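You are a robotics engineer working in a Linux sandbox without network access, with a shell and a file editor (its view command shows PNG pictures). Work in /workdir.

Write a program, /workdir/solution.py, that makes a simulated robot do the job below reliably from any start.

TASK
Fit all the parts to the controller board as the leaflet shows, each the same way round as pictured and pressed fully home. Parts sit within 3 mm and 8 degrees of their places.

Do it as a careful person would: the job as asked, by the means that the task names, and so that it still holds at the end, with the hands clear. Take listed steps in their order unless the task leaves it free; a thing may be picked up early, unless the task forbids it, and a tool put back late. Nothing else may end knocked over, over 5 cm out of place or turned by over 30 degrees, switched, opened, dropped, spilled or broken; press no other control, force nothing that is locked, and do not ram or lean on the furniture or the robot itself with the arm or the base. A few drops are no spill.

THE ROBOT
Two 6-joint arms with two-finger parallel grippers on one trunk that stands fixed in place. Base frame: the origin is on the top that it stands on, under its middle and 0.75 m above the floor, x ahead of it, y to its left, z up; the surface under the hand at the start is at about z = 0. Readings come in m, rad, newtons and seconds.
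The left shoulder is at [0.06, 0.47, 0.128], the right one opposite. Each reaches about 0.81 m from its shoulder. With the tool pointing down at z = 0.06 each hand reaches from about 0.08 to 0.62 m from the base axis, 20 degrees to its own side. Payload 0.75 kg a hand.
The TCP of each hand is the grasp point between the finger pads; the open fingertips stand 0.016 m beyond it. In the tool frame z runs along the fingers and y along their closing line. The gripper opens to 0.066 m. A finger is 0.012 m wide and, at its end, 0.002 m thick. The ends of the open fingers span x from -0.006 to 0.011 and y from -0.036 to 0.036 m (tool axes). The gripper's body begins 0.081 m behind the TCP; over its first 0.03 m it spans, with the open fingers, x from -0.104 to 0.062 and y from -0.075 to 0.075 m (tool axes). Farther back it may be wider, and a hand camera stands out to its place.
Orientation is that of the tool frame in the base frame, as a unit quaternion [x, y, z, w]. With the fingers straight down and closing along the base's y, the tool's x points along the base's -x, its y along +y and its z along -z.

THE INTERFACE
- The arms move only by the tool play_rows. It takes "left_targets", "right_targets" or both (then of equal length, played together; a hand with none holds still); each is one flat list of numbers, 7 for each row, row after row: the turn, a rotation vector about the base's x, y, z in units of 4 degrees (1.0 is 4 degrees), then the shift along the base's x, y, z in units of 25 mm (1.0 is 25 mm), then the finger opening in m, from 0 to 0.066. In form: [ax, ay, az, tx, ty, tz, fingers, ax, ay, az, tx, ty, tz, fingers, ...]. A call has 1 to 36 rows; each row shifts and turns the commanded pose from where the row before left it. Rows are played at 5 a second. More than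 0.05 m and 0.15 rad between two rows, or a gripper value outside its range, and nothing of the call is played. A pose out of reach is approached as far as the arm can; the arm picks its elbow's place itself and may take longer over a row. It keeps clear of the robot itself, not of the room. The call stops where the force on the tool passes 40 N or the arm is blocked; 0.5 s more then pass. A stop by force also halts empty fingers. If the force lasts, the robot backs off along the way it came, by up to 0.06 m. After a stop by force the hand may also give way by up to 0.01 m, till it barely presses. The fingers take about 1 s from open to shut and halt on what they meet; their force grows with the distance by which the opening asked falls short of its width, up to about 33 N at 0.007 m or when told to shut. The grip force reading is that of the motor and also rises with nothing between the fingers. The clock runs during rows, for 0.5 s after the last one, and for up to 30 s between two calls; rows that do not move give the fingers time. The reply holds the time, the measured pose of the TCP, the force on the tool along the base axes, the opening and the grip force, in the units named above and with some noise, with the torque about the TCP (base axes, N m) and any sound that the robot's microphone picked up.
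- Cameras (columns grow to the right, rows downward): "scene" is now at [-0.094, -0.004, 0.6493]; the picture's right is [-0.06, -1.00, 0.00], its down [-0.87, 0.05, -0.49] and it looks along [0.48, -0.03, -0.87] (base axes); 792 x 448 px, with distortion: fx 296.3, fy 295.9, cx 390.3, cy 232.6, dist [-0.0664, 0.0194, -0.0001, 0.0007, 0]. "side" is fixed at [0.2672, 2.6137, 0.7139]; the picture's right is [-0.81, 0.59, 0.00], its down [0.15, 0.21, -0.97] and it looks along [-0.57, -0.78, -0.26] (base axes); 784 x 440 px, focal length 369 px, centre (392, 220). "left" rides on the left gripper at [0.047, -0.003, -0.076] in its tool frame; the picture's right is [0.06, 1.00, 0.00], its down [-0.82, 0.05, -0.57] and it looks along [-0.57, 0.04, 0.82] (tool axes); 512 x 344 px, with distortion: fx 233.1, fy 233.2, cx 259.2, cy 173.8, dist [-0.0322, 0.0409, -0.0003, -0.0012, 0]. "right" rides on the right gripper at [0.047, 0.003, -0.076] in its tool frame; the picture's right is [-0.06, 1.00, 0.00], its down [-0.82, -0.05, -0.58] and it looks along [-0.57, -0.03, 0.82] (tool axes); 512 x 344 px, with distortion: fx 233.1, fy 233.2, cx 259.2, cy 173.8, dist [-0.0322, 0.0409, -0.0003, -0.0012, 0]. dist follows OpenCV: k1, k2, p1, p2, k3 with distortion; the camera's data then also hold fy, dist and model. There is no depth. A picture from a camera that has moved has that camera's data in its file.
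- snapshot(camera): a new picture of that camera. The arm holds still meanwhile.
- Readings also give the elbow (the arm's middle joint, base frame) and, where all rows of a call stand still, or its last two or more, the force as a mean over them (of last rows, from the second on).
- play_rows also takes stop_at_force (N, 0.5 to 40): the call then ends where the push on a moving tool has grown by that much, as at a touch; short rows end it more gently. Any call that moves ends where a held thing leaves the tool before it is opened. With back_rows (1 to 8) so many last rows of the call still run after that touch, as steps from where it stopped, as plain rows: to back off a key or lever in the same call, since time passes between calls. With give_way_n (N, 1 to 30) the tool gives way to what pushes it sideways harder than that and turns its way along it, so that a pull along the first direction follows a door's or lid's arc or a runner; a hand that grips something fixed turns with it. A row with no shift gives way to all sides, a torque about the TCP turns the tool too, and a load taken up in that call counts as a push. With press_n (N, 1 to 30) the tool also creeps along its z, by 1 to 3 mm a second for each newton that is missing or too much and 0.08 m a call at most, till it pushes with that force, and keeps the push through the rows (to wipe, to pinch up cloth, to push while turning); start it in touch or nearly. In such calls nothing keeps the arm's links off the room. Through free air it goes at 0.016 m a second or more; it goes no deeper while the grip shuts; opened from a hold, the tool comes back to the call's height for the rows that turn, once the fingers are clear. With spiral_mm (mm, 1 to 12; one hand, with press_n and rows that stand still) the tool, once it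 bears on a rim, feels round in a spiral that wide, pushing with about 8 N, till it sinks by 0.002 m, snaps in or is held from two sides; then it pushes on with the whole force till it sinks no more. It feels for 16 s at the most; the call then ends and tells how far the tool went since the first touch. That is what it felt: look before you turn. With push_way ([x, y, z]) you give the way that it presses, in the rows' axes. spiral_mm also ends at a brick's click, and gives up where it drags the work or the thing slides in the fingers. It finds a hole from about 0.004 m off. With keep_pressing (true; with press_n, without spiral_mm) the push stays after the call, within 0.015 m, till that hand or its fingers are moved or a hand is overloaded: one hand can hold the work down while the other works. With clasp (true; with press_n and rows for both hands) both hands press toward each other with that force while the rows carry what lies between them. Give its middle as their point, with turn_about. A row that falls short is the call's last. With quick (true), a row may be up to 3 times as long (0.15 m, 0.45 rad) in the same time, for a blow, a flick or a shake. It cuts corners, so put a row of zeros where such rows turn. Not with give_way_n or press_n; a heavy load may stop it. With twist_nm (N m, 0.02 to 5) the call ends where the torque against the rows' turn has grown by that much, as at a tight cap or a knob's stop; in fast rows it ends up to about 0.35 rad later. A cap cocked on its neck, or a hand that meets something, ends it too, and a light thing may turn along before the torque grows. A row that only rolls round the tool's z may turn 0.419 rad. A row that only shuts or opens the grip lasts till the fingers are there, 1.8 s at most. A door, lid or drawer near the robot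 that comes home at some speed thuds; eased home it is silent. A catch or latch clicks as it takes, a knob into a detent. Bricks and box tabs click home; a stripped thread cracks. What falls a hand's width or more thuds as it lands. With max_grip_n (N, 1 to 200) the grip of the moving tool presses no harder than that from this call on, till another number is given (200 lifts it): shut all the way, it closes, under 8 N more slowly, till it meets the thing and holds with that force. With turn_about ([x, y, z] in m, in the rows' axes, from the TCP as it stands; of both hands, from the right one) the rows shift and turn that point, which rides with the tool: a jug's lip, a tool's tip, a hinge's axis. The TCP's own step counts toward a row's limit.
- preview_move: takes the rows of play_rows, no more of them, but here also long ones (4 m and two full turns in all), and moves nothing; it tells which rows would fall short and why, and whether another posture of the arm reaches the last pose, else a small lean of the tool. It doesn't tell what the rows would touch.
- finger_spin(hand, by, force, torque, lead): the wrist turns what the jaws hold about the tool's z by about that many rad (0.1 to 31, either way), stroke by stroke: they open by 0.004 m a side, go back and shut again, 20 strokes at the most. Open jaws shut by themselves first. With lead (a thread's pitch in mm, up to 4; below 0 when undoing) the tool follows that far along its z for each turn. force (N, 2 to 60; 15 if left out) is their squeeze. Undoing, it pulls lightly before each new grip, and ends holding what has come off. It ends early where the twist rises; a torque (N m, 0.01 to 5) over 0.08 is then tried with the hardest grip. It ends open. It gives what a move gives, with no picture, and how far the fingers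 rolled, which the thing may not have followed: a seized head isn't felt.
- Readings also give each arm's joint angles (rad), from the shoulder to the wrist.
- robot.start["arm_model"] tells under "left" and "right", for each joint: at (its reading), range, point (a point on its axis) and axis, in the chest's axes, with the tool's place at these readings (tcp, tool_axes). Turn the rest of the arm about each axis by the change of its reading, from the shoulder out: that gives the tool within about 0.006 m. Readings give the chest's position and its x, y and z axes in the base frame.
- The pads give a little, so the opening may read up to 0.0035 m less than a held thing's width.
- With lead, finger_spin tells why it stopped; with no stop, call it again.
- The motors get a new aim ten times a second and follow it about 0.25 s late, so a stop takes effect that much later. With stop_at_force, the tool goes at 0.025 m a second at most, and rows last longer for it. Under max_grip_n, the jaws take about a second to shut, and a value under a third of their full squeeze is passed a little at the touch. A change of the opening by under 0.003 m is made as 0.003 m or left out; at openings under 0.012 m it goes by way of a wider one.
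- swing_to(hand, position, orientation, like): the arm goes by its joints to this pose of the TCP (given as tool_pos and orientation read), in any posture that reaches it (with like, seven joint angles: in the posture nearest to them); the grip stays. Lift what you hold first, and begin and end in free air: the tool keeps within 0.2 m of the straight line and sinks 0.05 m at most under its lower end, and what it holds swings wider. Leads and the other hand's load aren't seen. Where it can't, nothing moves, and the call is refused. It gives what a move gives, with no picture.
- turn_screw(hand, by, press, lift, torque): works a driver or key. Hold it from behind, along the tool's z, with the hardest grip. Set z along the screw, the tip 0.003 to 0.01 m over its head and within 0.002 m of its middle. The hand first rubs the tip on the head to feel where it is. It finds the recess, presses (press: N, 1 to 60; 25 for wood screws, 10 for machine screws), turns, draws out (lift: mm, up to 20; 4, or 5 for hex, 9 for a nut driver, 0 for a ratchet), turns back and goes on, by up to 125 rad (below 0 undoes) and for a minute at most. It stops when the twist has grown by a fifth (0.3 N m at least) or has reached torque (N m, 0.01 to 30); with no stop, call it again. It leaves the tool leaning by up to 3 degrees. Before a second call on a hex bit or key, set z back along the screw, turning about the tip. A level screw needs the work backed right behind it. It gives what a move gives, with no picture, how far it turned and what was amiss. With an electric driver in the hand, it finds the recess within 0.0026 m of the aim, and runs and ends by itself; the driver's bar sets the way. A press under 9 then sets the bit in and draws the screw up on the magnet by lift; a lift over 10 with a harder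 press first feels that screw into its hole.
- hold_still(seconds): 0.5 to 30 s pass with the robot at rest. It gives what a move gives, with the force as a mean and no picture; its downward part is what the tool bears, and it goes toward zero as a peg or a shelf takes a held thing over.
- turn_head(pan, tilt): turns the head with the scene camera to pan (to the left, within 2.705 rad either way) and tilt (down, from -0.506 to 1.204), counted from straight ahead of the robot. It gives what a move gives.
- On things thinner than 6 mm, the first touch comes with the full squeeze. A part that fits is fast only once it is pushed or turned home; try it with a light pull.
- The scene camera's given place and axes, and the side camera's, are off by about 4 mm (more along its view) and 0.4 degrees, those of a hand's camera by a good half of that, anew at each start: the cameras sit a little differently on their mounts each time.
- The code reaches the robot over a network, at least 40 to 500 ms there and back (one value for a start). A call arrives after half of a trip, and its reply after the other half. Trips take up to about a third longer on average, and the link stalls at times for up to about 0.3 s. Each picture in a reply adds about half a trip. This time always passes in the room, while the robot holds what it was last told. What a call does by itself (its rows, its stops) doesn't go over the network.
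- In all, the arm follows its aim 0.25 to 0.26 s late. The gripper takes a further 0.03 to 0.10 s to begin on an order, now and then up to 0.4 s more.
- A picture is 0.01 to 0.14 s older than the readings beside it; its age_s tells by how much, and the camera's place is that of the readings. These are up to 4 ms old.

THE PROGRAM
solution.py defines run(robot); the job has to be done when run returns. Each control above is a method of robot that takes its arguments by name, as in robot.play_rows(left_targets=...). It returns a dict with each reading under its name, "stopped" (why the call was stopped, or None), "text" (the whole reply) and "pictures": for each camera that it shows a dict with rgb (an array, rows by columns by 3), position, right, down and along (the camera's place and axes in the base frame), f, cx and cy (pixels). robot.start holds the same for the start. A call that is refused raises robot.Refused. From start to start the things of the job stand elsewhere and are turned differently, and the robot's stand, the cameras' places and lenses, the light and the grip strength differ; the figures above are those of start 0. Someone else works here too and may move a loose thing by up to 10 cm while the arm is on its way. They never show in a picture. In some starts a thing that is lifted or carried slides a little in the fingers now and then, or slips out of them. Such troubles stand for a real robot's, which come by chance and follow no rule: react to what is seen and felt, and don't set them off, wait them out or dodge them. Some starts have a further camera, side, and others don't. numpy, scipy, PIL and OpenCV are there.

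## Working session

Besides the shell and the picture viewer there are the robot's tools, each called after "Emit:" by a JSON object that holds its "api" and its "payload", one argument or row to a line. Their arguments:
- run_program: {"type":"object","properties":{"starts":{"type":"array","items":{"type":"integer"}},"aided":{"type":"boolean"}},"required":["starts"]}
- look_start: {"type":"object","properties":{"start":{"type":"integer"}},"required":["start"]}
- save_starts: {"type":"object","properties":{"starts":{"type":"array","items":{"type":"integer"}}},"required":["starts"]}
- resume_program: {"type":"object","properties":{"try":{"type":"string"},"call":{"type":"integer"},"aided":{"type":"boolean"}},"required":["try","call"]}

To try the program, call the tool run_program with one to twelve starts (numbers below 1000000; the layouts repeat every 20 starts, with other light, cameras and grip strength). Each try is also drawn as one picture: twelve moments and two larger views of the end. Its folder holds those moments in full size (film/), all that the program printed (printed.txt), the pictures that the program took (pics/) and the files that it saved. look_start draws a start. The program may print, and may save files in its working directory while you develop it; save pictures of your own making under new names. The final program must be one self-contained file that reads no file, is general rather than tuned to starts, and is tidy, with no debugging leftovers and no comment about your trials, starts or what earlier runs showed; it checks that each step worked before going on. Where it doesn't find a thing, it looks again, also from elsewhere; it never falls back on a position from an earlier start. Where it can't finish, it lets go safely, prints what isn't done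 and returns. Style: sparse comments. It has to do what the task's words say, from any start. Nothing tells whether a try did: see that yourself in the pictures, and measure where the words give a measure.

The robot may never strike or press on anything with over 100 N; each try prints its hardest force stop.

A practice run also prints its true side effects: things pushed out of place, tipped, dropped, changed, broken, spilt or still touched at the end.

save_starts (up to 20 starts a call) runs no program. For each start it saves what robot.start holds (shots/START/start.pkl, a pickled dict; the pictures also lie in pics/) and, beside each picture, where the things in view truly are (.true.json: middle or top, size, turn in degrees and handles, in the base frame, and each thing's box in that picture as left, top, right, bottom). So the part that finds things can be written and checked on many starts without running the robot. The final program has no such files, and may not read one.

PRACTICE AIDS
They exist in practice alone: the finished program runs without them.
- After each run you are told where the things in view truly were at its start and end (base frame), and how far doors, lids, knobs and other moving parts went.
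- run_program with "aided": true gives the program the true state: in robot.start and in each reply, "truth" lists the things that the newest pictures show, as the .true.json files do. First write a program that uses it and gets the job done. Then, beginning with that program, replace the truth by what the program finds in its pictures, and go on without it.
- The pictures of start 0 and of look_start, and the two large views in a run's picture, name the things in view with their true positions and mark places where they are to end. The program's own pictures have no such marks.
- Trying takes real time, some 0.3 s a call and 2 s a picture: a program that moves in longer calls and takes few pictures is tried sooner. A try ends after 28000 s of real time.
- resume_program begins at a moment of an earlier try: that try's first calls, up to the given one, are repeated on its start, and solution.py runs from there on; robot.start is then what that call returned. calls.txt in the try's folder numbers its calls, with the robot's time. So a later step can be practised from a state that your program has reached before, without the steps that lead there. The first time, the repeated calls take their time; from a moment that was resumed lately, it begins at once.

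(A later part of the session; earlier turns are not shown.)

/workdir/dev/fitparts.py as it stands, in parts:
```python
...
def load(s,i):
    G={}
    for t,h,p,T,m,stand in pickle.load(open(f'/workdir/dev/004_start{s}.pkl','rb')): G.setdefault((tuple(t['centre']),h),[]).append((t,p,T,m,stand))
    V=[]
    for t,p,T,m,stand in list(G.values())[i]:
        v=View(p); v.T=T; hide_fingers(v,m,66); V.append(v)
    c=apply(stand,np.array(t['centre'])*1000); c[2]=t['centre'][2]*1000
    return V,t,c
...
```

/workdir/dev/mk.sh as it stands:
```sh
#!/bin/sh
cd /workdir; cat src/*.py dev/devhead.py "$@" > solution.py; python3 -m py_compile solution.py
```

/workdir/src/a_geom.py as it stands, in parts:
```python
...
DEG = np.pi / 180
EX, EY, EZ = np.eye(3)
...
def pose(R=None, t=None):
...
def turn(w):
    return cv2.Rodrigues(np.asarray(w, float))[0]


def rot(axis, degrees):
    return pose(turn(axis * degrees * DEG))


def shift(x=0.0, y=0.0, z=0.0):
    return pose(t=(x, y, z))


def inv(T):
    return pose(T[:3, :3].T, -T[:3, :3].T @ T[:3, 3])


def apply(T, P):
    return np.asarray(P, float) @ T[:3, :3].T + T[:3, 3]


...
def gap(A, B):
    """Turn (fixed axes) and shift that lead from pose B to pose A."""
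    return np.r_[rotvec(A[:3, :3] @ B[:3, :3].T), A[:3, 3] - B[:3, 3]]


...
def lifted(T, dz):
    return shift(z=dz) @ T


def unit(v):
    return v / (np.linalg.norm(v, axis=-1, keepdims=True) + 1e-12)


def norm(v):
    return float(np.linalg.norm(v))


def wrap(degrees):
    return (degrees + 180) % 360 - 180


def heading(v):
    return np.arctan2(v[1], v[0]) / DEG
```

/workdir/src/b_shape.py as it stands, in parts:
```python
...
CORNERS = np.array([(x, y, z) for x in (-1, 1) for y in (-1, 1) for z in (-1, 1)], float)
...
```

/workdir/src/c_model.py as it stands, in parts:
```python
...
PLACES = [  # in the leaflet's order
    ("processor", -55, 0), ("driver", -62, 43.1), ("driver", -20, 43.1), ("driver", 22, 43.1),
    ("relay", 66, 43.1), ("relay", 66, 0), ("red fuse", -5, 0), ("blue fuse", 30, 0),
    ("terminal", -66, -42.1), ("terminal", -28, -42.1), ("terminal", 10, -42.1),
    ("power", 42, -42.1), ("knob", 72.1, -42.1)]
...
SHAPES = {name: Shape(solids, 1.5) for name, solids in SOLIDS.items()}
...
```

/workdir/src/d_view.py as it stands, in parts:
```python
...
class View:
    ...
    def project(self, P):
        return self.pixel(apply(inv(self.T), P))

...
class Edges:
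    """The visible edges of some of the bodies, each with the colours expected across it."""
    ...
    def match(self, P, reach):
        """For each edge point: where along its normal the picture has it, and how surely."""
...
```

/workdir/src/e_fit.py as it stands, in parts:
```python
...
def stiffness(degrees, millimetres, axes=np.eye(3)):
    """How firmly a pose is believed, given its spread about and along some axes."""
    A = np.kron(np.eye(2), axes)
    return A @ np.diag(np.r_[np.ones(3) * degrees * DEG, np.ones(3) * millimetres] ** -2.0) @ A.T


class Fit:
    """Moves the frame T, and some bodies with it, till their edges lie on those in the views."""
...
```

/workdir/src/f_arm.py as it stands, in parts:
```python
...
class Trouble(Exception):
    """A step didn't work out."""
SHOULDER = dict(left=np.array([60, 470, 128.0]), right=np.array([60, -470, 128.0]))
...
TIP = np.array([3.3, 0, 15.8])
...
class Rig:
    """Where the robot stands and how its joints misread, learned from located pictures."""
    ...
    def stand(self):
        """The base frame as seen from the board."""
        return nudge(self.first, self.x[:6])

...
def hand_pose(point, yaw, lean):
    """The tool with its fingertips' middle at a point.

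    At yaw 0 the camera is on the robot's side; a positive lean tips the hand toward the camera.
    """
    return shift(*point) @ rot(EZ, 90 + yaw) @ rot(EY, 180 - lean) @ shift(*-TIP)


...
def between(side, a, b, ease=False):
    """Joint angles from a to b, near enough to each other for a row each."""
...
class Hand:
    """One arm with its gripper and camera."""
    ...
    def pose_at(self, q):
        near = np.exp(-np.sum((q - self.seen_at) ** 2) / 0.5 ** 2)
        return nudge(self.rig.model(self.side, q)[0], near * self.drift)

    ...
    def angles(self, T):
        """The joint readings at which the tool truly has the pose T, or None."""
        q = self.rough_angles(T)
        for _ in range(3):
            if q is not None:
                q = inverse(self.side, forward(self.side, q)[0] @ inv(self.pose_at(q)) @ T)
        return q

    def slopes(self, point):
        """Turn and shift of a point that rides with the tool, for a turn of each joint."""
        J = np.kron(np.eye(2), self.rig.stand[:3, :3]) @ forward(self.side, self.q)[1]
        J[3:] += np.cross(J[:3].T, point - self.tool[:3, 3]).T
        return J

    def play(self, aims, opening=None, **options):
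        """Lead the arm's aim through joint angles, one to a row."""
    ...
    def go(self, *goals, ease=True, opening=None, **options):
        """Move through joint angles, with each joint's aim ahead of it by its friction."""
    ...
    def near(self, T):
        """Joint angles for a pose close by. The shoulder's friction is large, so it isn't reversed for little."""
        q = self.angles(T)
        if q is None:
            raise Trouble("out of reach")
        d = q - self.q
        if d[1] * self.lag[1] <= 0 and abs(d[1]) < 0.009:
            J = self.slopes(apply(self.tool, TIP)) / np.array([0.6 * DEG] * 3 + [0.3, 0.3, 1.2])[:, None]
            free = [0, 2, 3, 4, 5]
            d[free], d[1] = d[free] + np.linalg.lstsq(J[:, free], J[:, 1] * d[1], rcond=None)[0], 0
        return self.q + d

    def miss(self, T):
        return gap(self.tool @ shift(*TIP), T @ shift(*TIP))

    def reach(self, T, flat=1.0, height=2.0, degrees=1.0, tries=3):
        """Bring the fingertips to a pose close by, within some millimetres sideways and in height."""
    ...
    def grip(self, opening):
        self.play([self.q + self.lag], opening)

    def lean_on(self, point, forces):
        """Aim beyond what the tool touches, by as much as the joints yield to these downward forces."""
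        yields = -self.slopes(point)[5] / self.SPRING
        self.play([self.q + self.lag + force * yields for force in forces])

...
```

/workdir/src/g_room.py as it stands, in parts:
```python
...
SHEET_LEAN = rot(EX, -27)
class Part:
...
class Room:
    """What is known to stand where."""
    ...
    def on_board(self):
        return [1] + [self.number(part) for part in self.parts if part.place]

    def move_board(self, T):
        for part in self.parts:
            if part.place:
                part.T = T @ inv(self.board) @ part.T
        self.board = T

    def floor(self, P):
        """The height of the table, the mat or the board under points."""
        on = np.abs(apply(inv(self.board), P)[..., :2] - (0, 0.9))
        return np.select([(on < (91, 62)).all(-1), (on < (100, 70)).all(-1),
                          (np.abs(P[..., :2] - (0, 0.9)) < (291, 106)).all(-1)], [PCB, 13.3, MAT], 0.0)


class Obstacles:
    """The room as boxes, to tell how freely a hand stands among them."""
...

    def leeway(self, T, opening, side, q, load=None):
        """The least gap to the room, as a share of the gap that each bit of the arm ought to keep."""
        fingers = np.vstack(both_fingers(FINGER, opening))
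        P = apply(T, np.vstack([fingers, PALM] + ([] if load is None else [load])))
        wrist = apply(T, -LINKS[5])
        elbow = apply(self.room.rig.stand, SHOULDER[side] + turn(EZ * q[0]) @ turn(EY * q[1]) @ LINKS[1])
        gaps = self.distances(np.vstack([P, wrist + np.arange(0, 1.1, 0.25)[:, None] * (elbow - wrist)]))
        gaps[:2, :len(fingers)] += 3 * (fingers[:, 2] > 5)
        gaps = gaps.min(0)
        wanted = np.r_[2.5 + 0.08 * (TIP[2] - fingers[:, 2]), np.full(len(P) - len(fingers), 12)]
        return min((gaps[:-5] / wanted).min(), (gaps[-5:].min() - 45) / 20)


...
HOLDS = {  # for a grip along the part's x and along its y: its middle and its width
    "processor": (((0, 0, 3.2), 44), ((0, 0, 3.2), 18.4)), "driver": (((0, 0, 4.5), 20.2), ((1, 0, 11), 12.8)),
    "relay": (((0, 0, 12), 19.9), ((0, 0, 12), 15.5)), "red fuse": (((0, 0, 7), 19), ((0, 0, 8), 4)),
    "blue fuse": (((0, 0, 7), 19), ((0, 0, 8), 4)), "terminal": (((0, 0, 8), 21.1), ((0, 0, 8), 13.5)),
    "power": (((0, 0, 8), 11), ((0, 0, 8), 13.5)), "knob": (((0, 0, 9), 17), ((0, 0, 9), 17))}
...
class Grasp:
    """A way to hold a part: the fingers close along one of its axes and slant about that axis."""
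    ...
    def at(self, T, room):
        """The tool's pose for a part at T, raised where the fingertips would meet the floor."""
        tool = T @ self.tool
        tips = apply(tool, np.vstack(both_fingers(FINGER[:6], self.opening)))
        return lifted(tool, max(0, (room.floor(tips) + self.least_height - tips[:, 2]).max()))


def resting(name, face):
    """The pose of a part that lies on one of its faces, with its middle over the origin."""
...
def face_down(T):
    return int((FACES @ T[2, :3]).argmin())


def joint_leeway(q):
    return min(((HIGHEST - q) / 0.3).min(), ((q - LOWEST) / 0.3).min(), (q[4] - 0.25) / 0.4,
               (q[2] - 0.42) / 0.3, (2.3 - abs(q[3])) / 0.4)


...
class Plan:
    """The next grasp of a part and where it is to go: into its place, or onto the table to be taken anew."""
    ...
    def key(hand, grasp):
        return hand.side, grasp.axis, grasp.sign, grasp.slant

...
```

```bash
cd /workdir && python3 - <<'E'
s=open('src/g_room.py').read()
s=s.replace("def leeway(self, T, opening, side, q, load=None):","def leeway(self, T, opening, side, q, load=None, spare=0):")
s=s.replace("wanted = np.r_[2.5 + 0.08 * (TIP[2] - fingers[:, 2]), np.full(len(P) - len(fingers), 12)]","wanted = np.r_[2.5 + 0.08 * (TIP[2] - fingers[:, 2]), np.full(len(P) - len(fingers), 12)] + spare")
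open('src/g_room.py','w').write(s)
E
cat > src/h_find.py <<'E'
# ---------------------------------------------------------------- finding the parts

def fit_part(room, part, views, T, prior, reaches, about=None):
    """Fit a part from the pose T on; the prior is about its middle unless another frame is given."""
    frame = pose(t=apply(T, part.shape.centre)) if about is None else about
    bodies = room.bodies()
    number = room.number(part) if part in room.parts else len(bodies)
    bodies[number:number + 1] = [(part.shape, T)]
    fit = Fit(views, bodies, [number], frame, prior, reaches, most=300)
    fit.T = fit.T @ inv(frame) @ T
    return fit


def laid_flat(room, name, T):
    """The nearest pose in which the part rests on a level floor."""
    middle, rest = apply(T, SHAPES[name].centre), resting(name, face_down(T))
    M = T[:3, :3] @ rest[:3, :3].T
    yaw = np.arctan2(M[1, 0] - M[0, 1], M[0, 0] + M[1, 1]) / DEG
    return shift(*middle[:2], room.floor(middle)) @ rot(EZ, yaw) @ rest


def refine(room, part, views, reaches=(10, 7, 5, 3, 2)):
    """Fit a loose part freely, then as lying flat if that suits the pictures as well."""
    fit = fit_part(room, part, views, part.T, stiffness(np.array([4, 4, 10]), np.array([5, 5, 1.5])), reaches)
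    flat = laid_flat(room, part.name, fit.T)
    off = gap(flat @ shift(*part.shape.centre), fit.T @ shift(*part.shape.centre))
    if norm(off[:3]) < 9 * DEG and abs(off[5]) < 3:
        level = fit_part(room, part, views, flat, stiffness(np.array([0.2, 0.2, 5]), np.array([3, 3, 0.3])), (4, 3, 2, 2))
        if level.support > 0.85 * fit.support:
            return level
    return fit


E
cat > src/j_job.py <<'E'
# ---------------------------------------------------------------- the job

class Job:
    def __init__(self, robot):
        self.rig = Rig()
        self.room = Room(self.rig)
        self.hands = [Hand(robot, self.rig, side) for side in SHOULDER]
        self.active = None

    # ------------------------------------------------------------ getting about

    def raised(self, hand, T, height):
        """Joint angles for T lifted till the fingertips are that high, and drawn in as far as the reach needs."""
        tip = apply(T, TIP)
        rise, inward = max(0, height - tip[2]), unit((apply(self.rig.stand, SHOULDER[hand.side]) - tip) * (1, 1, 0))
        for share in (0.1, 0.4, 1.0):
            q = hand.angles(shift(*rise * (EZ + share * inward)) @ T)
            if q is not None and (joint_leeway(q) > 0.2 or rise == 0):
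                return q
        return None

    def travel(self, hand, T, opening=None, load=None):
        """Up, across and down to a pose; load is the part in the hand and its pose in the tool's frame."""
        for other in self.hands:
            if other is self.active and other is not hand:
                self.park(other)
        self.active, goal, tool = hand, hand.angles(T), hand.tool
        if goal is None:
            raise Trouble("out of reach")
        obstacles = Obstacles(self.room, load and load[0])
        corners = load and apply(load[1], load[0].shape.centre + load[0].shape.size / 2 * CORNERS)
        width, routes = max(hand.width, opening or 0), []
        for height in (0, 65, 90, 120, 160, 210):
            a, b = self.raised(hand, tool, height), self.raised(hand, T, height)
            if a is not None and b is not None:
                free = min(obstacles.leeway(hand.pose_at(q), width, hand.side, q, corners, 8)
                           for q in [a] + between(hand.side, a, b))
                routes.append((min(free, 1), -height, a, b))
                if free >= 1:
                    break
        free, height, a, b = max(routes, key=lambda route: route[:2])
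        log('    travel', hand.side, 'free', float(free), 'height', -height, 'q', goal)  # dev
        if free < 0.15:
            raise Trouble("no free way")
        stops = [q for q, end in ((a, hand.q), (b, goal)) if np.abs(q - end).max() > 0.01]
        hand.go(*stops, goal, ease=False, opening=opening)
        if hand.stopped:
            raise Trouble(hand.stopped)

    def park(self, hand):
        self.active = None
        self.travel(hand, self.rig.stand @ shift(215, 0.72 * SHOULDER[hand.side][1], 170) @ rot(EY, 180))
        self.active = None

    def lift(self, hand, dz, **options):
        q = self.raised(hand, hand.tool, apply(hand.tool, TIP)[2] + dz)
        hand.go(hand.near(lifted(hand.tool, 8)), *([] if q is None else [q]), ease=False, **options)

    def look(self, hand, load=None):
        if load:
            load[0].T = hand.tool @ load[1]
        view = hand.look(self.room.bodies(), [0] + self.room.on_board())
        if load:
            load[0].T = hand.tool @ load[1]
        return view

    def find_board(self, view, reaches=(4, 3, 2, 2)):
        """The board can slide on the mat, so it is placed anew in each picture that matters."""
        room = self.room
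        fit = Fit([view], room.bodies(), room.on_board(), room.board,
                  stiffness(np.array([0.05, 0.05, 2]), np.array([3, 3, 0.1])), reaches)
        if fit.quality > 0.3 and fit.support > 25:
            room.move_board(shift(*fit.T[:2, 3]) @ rot(EZ, heading(fit.T[:3, 0])))
        return fit

    # ------------------------------------------------------------ handling

    def pick(self, hand, part, grasp):
        """Take a part and return its pose in the tool's frame."""
        room = self.room
        self.travel(hand, lifted(grasp.at(part.T, room), 30), grasp.opening)
        view, before = self.look(hand), part.middle
        fit = refine(room, part, [view])
        log('   seen', fit.quality, 'kit', view.fit.quality, 'moved', apply(fit.T, part.shape.centre) - before, vs_truth(part, fit.T))  # dev
        show(tag('pick'), view, room, part, fit.T)  # dev
        if fit.quality < 0.25:
            raise Trouble("isn't where it was")
        part.T = fit.T
        T = grasp.at(part.T, room)
        hand.go(hand.near(lifted(T, 11)))
        hand.reach(T, 1.2, 1.3, 1.5)
        hand.grip(0)
        log('   gripped', float(hand.width), 'of', grasp.width, 'miss', hand.miss(T) * S6)  # dev
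        if not -3.5 < hand.width - grasp.width < 3:
            hand.grip(grasp.opening)
            self.lift(hand, 35)
            raise Trouble("wasn't caught")
        G = inv(hand.tool) @ part.T
        axis, middle = grasp.sign * G[:3, grasp.axis], apply(G, HOLDS[part.name][grasp.axis][0])
        G = shift(middle[0], 0, middle[2]) @ pose(turn(np.cross(axis, EY))) @ shift(*-middle) @ G
        self.lift(hand, 30)
        return G

    def in_hand(self, hand, part, G, view):
        """The held part's pose in the tool's frame, as this picture has it."""
        tool = hand.tool
        tip, axes = tool @ shift(*TIP), tool[:3, :3]
        steady = fit_part(self.room, part, [view], tool @ G,
                          stiffness(np.array([0.3, 0.3, 0.4]), np.array([0.5, 0.3, 0.4]), axes), (3, 2, 2), tip)
        slid = fit_part(self.room, part, [view], tool @ G,
                        stiffness(np.array([1, 10, 1]), np.array([4, 0.4, 4]), axes), (12, 9, 6, 4, 3, 2, 2), tip)
        fit = slid if slid.support > 1.3 * steady.support else steady
        log('   in hand', steady.quality, gap(inv(tool) @ steady.T, G) * S6, 'slid', slid.quality, gap(inv(tool) @ slid.T, G) * S6, vs_truth(part, fit.T))  # dev
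        show(tag('hand'), view, self.room, part, fit.T)  # dev
        part.T = fit.T
        return inv(tool) @ fit.T

    def put_down(self, hand, part, G, goal, grasp):
        self.travel(hand, lifted(goal, 25) @ inv(G), load=(part, G))
        G = self.in_hand(hand, part, G, self.look(hand, (part, G)))
        hand.go(hand.near(lifted(goal, 9) @ inv(G)))
        hand.reach(lifted(goal, -1.2) @ inv(G), 4, 1.7, 2)
        part.T = laid_flat(self.room, part.name, hand.tool @ G)
        hand.grip(grasp.opening + 2)
        self.lift(hand, 38)
        view = self.look(hand)
        fit = refine(self.room, part, [view])
        log('   put', fit.quality, 'moved', gap(fit.T, part.T) * S6, vs_truth(part, fit.T))  # dev
        show(tag('put'), view, self.room, part, fit.T)  # dev
        if fit.quality < 0.25:
            raise Trouble("fell over")
        part.T = fit.T

    def insert(self, hand, part, G, goal, grasp):
        room, pins = self.room, -part.shape.low[2]
        place = inv(room.board) @ goal
        self.travel(hand, lifted(goal, pins + 22) @ inv(G), load=(part, G))
        for height in (pins + 8, pins + 2.5):
            hand.go(hand.near(lifted(room.board @ place, height) @ inv(G)))
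            view = self.look(hand, (part, G))
            self.find_board(view)
            G = self.in_hand(hand, part, G, view)
            log('   hover', gap(part.T, room.board @ place) * S6, 'board', gap(room.board, np.eye(4)) * S6)  # dev
        hand.reach(lifted(room.board @ place, pins + 1) @ inv(G), 0.5, 1.2, 0.8)
        goal = room.board @ place
        off = lambda: gap(hand.tool @ G, goal) * S6
        log('   start', off())  # dev
        seat_test(self, hand, part, G, goal, grasp, off, pins)  # dev
E
cat > dev/devhead.py <<'E'

import pickle,time,os
_lf=open("log.txt","w"); _t0=time.time()
np.set_printoptions(precision=1,suppress=True,linewidth=200)
def log(*a): _lf.write('%4.0f '%(time.time()-_t0)+" ".join(('%.2f'%x if isinstance(x,float) else str(x)) for x in a)+"\n"); _lf.flush()
S6=np.array([57.3]*3+[1]*3); ROBOT=None
class Spy:
    def __init__(s,r): s.r=r; s.start=r.start; s.Refused=r.Refused; s.n=0; s.all=[]; s.now=[]; s.t=0; s.see(r.start)
    def see(s,r):
        s.last=r; s.t=r.get('time',s.t)
        if r.get('truth') and r.get('pictures'): s.now=r['truth']; s.all=r['truth']+s.all[:300]
    def __getattr__(s,name):
        def f(**k):
            r=getattr(s.r,name)(**k); s.n+=1; s.see(r)
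            if r.get('stopped') or text(r): log('      call',s.n,name,'STOP %s'%r['stopped'] if r.get('stopped') else '',*text(r))
            return r
        return f
def text(r): return [l[:150] for l in r.get('text','').split('\n') if l and not l.startswith(('left_','right_','chest','head','time','truth','right joints','left joints'))] if 'time' in r else []
def overlay(v,bodies,chosen,s=2,crop=None,gamma=.8):
    im=(255*(cv2.resize(v.rgb,None,fx=s,fy=s,interpolation=cv2.INTER_CUBIC).clip(0,255)/255)**gamma).astype(np.uint8)[...,::-1].copy()
    if chosen:
        E=Edges(v,bodies,chosen,learn=True,most=1500)
        if E.count:
            tg,w=E.match(E.P,2); uv=v.project(E.P); w=w*np.exp(-(tg-np.sum(uv*E.normal,1))**2)
            for i,u in enumerate(uv): cv2.circle(im,tuple(((u+.5)*s*16-8).astype(int)),10,(0,255,255) if w[i]>.15 else (255,0,255),-1,cv2.LINE_AA,4)
    if crop is not None:
        u=(v.project(np.array(crop[0],float))+.5)*s; im=cv2.getRectSubPix(im,(int(crop[1]*s),)*2,tuple(map(float,np.clip(u,0,[im.shape[1]-1,im.shape[0]-1]))))
    return im[::-1,::-1]
def tag(t): return '%03d_%s'%(ROBOT.n,t)
def show(tag,v,room,part,T,size=120,s=2.5):
    B=room.bodies(); k=room.number(part) if part in room.parts else len(B); B[k:k+1]=[(part.shape,T)]
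    os.makedirs('dbg',exist_ok=True); cv2.imwrite(f'dbg/{tag}.jpg',overlay(v,B,[k],s,(apply(T,part.shape.centre),size)))
START=int(os.getcwd().split('start')[-1]) if 'start' in os.getcwd() else 0
LABEL={'processor':'processor module','driver':'driver module','relay':'plug-in relay','red fuse':'blade fuse','blue fuse':'blade fuse','terminal':'terminal plug','power':'power plug','knob':'speed knob'}
def to_kit(c):
    k=[np.array(t['centre'][:2])*1000 for t in ROBOT.start['truth'] if t['name']=='controller kit board'][0]
    return np.array([-(c[1]*1000-k[1]),c[0]*1000-k[0]+.9,c[2]*1000])
def truth_of(name,near):
    c=[t for t in ROBOT.now if t['name']==LABEL.get(name,name)]
    return min(c,key=lambda t:norm(to_kit(t['centre'])[:2]-np.array(near[:2]))) if c else None
def vs_truth(part,T):
    m=apply(T,part.shape.centre); t=truth_of(part.name,m)
    if t is None: return ''
    return '| err %s yaw %.0f/%d tilt %.0f/%d'%(m-to_kit(t['centre']),heading(T[:3,0]),wrap(t['yaw']+90),np.arccos(T[2,2].clip(-1,1))/DEG,t['tilt'])
def truth_parts(job):
    seen=[]
    for t in ROBOT.all:
        c=to_kit(t['centre']); n={v:k for k,v in LABEL.items()}.get(t['name'])
        if 'leaflet' in t['name']: job.room.leaflet=shift(c[0],c[1])@rot(EZ,t['yaw']+90)@shift(0,-96)@SHEET_LEAN
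        if n and not any(norm(c-p.middle)<8 for p in job.room.parts):
            R=rot(EZ,t['yaw']+90)@(rot(EY,t['tilt']) if n=='power' else rot(EX,t['tilt']))
            job.room.parts.append(Part(n,shift(*c)@R@shift(*-SHAPES[n].centre)))
def calibrate(job,sides):
    for h in job.hands:
        if h.side not in sides: h.go(h.angles(job.rig.stand@shift(215,.72*SHOULDER[h.side][1],170)@rot(EY,180)),ease=False)
    for h in job.hands[::-1]:
        if h.side not in sides: continue
        s=1 if h.side=='right' else -1
        if len(sides)==2 and s==1: o=job.hands[0]; o.go(o.angles(job.rig.stand@shift(215,340,170)@rot(EY,180)),ease=False)
        if job.active: job.park(job.active)
        for p,yaw,lean in[((70*s,-30,190),0,-10),((90*s,-20,130),40*s,-10),((80*s,-20,90),-50*s,10),((80*s,-110,100),10*s,35),((220*s,-20,110),0,-10)]:
            h.go(h.angles(hand_pose(p,yaw,lean)),ease=False); v=job.look(h)
            if not v.located: log('cal failed',h.side,v.fit.quality)
        job.active=h
def run(robot):
    import traceback
    global ROBOT
    ROBOT=Spy(robot)
    try: main(ROBOT)
    except Exception: log(traceback.format_exc()[-1500:])
    log('END calls',ROBOT.n,'t',ROBOT.t)
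E
cat > dev/exp_c.py <<'E'
def seat_test(job,hand,part,G,goal,grasp,off,pins):
    hand.heard=''
    hand.go(hand.near(lifted(goal,pins-4.5)@inv(G))); log('   plain',off(),hand.force)
    inward=unit((apply(job.rig.stand,SHOULDER[hand.side])-goal[:3,3])*(1,1,0))
    if off()[5]>pins-2.2:
        way=job.rig.stand[:3,:3].T@unit(-EZ+.3*inward)
        hand.play([hand.q+hand.lag]*3,press_n=10,spiral_mm=4,push_way=way.tolist()); log('   spiral',off(),hand.force,ROBOT.t)
    v=job.look(hand,(part,G)); job.find_board(v); job.in_hand(hand,part,G,v)
    hand.grip(grasp.opening-2); job.lift(hand,30)
    v=job.look(hand); job.find_board(v); f=fit_part(job.room,part,[v],part.T,stiffness(3,2),(5,3,2,2)); part.T=f.T
    log('   released',f.quality,gap(f.T,goal)*S6,vs_truth(part,f.T),'board',gap(job.room.board,np.eye(4))*S6); show(tag('rel'),v,job.room,part,f.T)
    if 'snap' not in hand.heard and gap(f.T,goal)[5]<pins-1:
        top=apply(f.T,[0,0,part.shape.high[2]]); R=hand.tool
        T=lifted(goal@Grasp(part.name,grasp.axis,grasp.sign,0).tool,0); T=shift(*(top-apply(T,TIP)))@T
        hand.go(hand.near(lifted(T,20)),opening=0); hand.go(hand.near(lifted(T,6))); hand.reach(lifted(T,1),.8,1.5); hand.go(hand.near(lifted(T,-2))); log('   touch',hand.miss(T)*S6,hand.force)
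        for F in(8,14,20,26,32):
            hand.lean_on(top,[F-4,F,F]); hand.lag=hand.lag*1; log('   press',F,hand.miss(T)*S6,hand.force)
            y=-hand.slopes(top)[5]/hand.SPRING; hand.play([hand.q+hand.lag-F*y*t for t in(.5,1)])
            if 'snap' in hand.heard: break
        job.lift(hand,30,opening=25)
        v=job.look(hand); job.find_board(v); f=fit_part(job.room,part,[v],goal,stiffness(3,2),(5,3,2,2)); part.T=f.T
        log('   pressed',f.quality,gap(f.T,goal)*S6,vs_truth(part,f.T),'board',gap(job.room.board,np.eye(4))*S6); show(tag('home'),v,job.room,part,f.T)
def main(robot):
    job=Job(robot); sides,todo=TODO[START%20]; calibrate(job,sides); truth_parts(job)
    for k,near in todo:
        place=PLACES[k]; part=min([p for p in job.room.parts if not p.place],key=lambda p:norm(p.middle[:2]-near)); part.name=place[0]; part.shape=SHAPES[place[0]]
        for i in range(5):
            try:
                pl=Plan(job.room,[h for h in job.hands if h.side in sides],part,place); log('PLAN',place,part.middle,'cost',float(pl.cost),Plan.key(pl.hand,pl.grasp),pl.final,pl.goal[:3,3],'call',robot.n)
                if pl.cost==np.inf: break
                G=job.pick(pl.hand,part,pl.grasp)
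                if pl.final: job.insert(pl.hand,part,G,pl.goal,pl.grasp); part.place=place; break
                job.put_down(pl.hand,part,G,pl.goal,pl.grasp)
            except Trouble as e: log('TROUBLE',e); break
TODO={5:(['right'],[(3,(41,93)),(4,(252,-22))]),3:(['right'],[(10,(326,73)),(11,(278,91))]),18:(['left'],[(1,(-170,8)),(6,(-131,22))])}
E
dev/mk.sh dev/exp_c.py
```

```text
(no output)
```

Emit:
{"api": "run_program", "payload": {
  "starts": [5,3,18],
  "aided": true
}}

```text
start 5: the program ran to its end; ended at 241 s after 107 calls; force stops 0; side effects: none; picture: runs/016_start5/film.png
truly, at the start (base frame, m): processor module middle [0.309, -0.203, 0.014], turned -10.0 degrees; driver module middle [0.419, -0.112, 0.014], turned -68.0 degrees; driver module middle [0.334, 0.059, 0.014], turned -135.0 degrees; driver module middle [0.351, 0.24, 0.012], turned 42.0 degrees; plug-in relay middle [0.303, -0.322, 0.014], turned 30.0 degrees; plug-in relay middle [0.32, -0.262, 0.014], turned 45.0 degrees; blade fuse middle [0.379, 0.249, 0.002], turned -168.0 degrees; blade fuse middle [0.298, 0.259, 0.002], turned 103.0 degrees; terminal plug middle [0.396, -0.375, 0.007], turned 142.0 degrees; terminal plug middle [0.348, -0.332, 0.013], turned 167.0 degrees; terminal plug middle [0.418, -0.235, 0.013], turned -101.0 degrees; power plug middle [0.342, -0.397, 0.006], turned 161.0 degrees; controller board middle [0.325, -0.07, 0.023], turned -90.0 degrees; controller kit board middle [0.325, -0.07, 0.008], turned -90.0 degrees; controller leaflet middle [0.617, -0.066, 0.133], turned -89.0 degrees; test lead middle [0.372, 0.438, 0.009]
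truly, at the end (base frame, m): driver module middle [0.367, -0.092, 0.037], turned -90.0 degrees; driver module middle [0.334, 0.059, 0.014], turned -135.0 degrees; driver module middle [0.351, 0.24, 0.012], turned 42.0 degrees; plug-in relay middle [0.367, -0.136, 0.04], turned -90.0 degrees; plug-in relay middle [0.319, -0.262, 0.014], turned 45.0 degrees; blade fuse middle [0.379, 0.249, 0.002], turned -168.0 degrees; blade fuse middle [0.298, 0.259, 0.002], turned 103.0 degrees; terminal plug middle [0.396, -0.375, 0.007], turned 142.0 degrees; terminal plug middle [0.348, -0.332, 0.013], turned 167.0 degrees; power plug middle [0.342, -0.397, 0.006], turned 161.0 degrees; speed knob middle [0.224, -0.201, 0.014], turned -40.0 degrees; controller board middle [0.325, -0.07, 0.023], turned -90.0 degrees; controller kit board middle [0.325, -0.07, 0.008], turned -90.0 degrees; test lead middle [0.204, 0.437, 0.009]; test lead middle [0.288, 0.437, 0.009]; test lead middle [0.372, 0.438, 0.009]

start 3: the program ran to its end; ended at 124 s after 48 calls; force stops 0; side effects: none; picture: runs/016_start3/film.png
truly, at the start (base frame, m): processor module middle [0.374, 0.343, 0.008], turned 58.0 degrees; driver module middle [0.345, 0.164, 0.014], turned -113.0 degrees; driver module middle [0.314, 0.364, 0.012], turned -149.0 degrees; driver module middle [0.423, 0.352, 0.01], turned 120.0 degrees; plug-in relay middle [0.397, -0.104, 0.014], turned 39.0 degrees; plug-in relay middle [0.419, 0.102, 0.014], turned 17.0 degrees; blade fuse middle [0.304, 0.2, 0.008], turned 66.0 degrees; blade fuse middle [0.417, 0.257, 0.008], turned 56.0 degrees; terminal plug middle [0.409, -0.182, 0.013], turned -78.0 degrees; terminal plug middle [0.398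, -0.296, 0.007], turned 178.0 degrees; terminal plug middle [0.314, -0.104, 0.013], turned 77.0 degrees; power plug middle [0.416, -0.248, 0.012], turned 52.0 degrees; speed knob middle [0.223, 0.137, 0.014], turned -88.0 degrees; controller board middle [0.325, 0.03, 0.023], turned -90.0 degrees; controller kit board middle [0.325, 0.03, 0.008], turned -90.0 degrees; controller leaflet middle [0.586, -0.035, 0.133], turned -88.0 degrees
truly, at the end (base frame, m): processor module middle [0.374, 0.343, 0.008], turned 58.0 degrees; driver module middle [0.345, 0.165, 0.014], turned -113.0 degrees; driver module middle [0.314, 0.364, 0.012], turned -149.0 degrees; driver module middle [0.423, 0.352, 0.01], turned 120.0 degrees; plug-in relay middle [0.397, -0.104, 0.014], turned 39.0 degrees; plug-in relay middle [0.419, 0.102, 0.014], turned 17.0 degrees; blade fuse middle [0.304, 0.2, 0.008], turned 66.0 degrees; blade fuse middle [0.417, 0.257, 0.008], turned 56.0 degrees; terminal plug middle [0.409, -0.182, 0.013], turned -78.0 degrees; terminal plug middle [0.282, 0.0, 0.041], turned -90.0 degrees; terminal plug middle [0.314, -0.104, 0.013], turned 77.0 degrees; power plug middle [0.416, -0.248, 0.012], turned 52.0 degrees; speed knob middle [0.223, 0.137, 0.014], turned -88.0 degrees; test lead middle [0.204, 0.537, 0.009]; controller leaflet middle [0.586, -0.035, 0.133], turned -88.0 degrees; test lead middle [0.288, 0.537, 0.009]

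start 18: the program ran to its end; ended at 185 s after 88 calls; force stops 0; side effects: none; picture: runs/016_start18/film.png
truly, at the start (base frame, m): processor module middle [0.379, 0.294, 0.014], turned 174.0 degrees; driver module middle [0.333, 0.2, 0.022], turned -90.0 degrees; driver module middle [0.406, 0.38, 0.012], turned -148.0 degrees; driver module middle [0.321, 0.234, 0.014], turned -10.0 degrees; plug-in relay middle [0.353, -0.097, 0.014], turned 140.0 degrees; plug-in relay middle [0.412, -0.179, 0.014], turned -43.0 degrees; blade fuse middle [0.348, 0.161, 0.008], turned 138.0 degrees; blade fuse middle [0.417, 0.177, 0.008], turned 41.0 degrees; terminal plug middle [0.415, 0.018, 0.013], turned 93.0 degrees; terminal plug middle [0.397, -0.256, 0.013], turned -163.0 degrees; terminal plug middle [0.308, -0.247, 0.013], turned -77.0 degrees; power plug middle [0.295, -0.294, 0.006], turned 2.0 degrees; speed knob middle [0.227, -0.138, 0.014], turned -154.0 degrees; controller board middle [0.325, 0.03, 0.023], turned -90.0 degrees; controller kit board middle [0.325, 0.03, 0.008], turned -90.0 degrees; controller leaflet middle [0.581, 0.087, 0.133], turned -86.0 degrees
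truly, at the end (base frame, m): processor module middle [0.379, 0.294, 0.014], turned 174.0 degrees; driver module middle [0.366, 0.092, 0.036], turned -91.0 degrees; plug-in relay middle [0.353, -0.098, 0.014], turned 140.0 degrees; plug-in relay middle [0.412, -0.18, 0.014], turned -43.0 degrees; blade fuse middle [0.331, 0.033, 0.03], turned 90.0 degrees; terminal plug middle [0.397, -0.257, 0.013], turned -163.0 degrees; power plug middle [0.295, -0.294, 0.006], turned 2.0 degrees; speed knob middle [0.227, -0.138, 0.014], turned -154.0 degrees; controller board middle [0.325, 0.03, 0.023], turned -90.0 degrees; controller kit board middle [0.325, 0.03, 0.008], turned -90.0 degrees; controller leaflet middle [0.581, 0.087, 0.133], turned -86.0 degrees; orange t-shirt middle [0.365, -0.514, 0.039], its own corners (two of the hem, then the upper outer ends) [[0.37, -0.433, 0.006], [0.388, -0.509, 0.005], [0.267, -0.53, 0.005], [0.438, -0.453, 0.007]], the middle of its top edge [0.312, -0.606, 0.006], 17% lying open; shirt tub middle [0.355, -0.505, 0.04], turned 180.0 degrees
```

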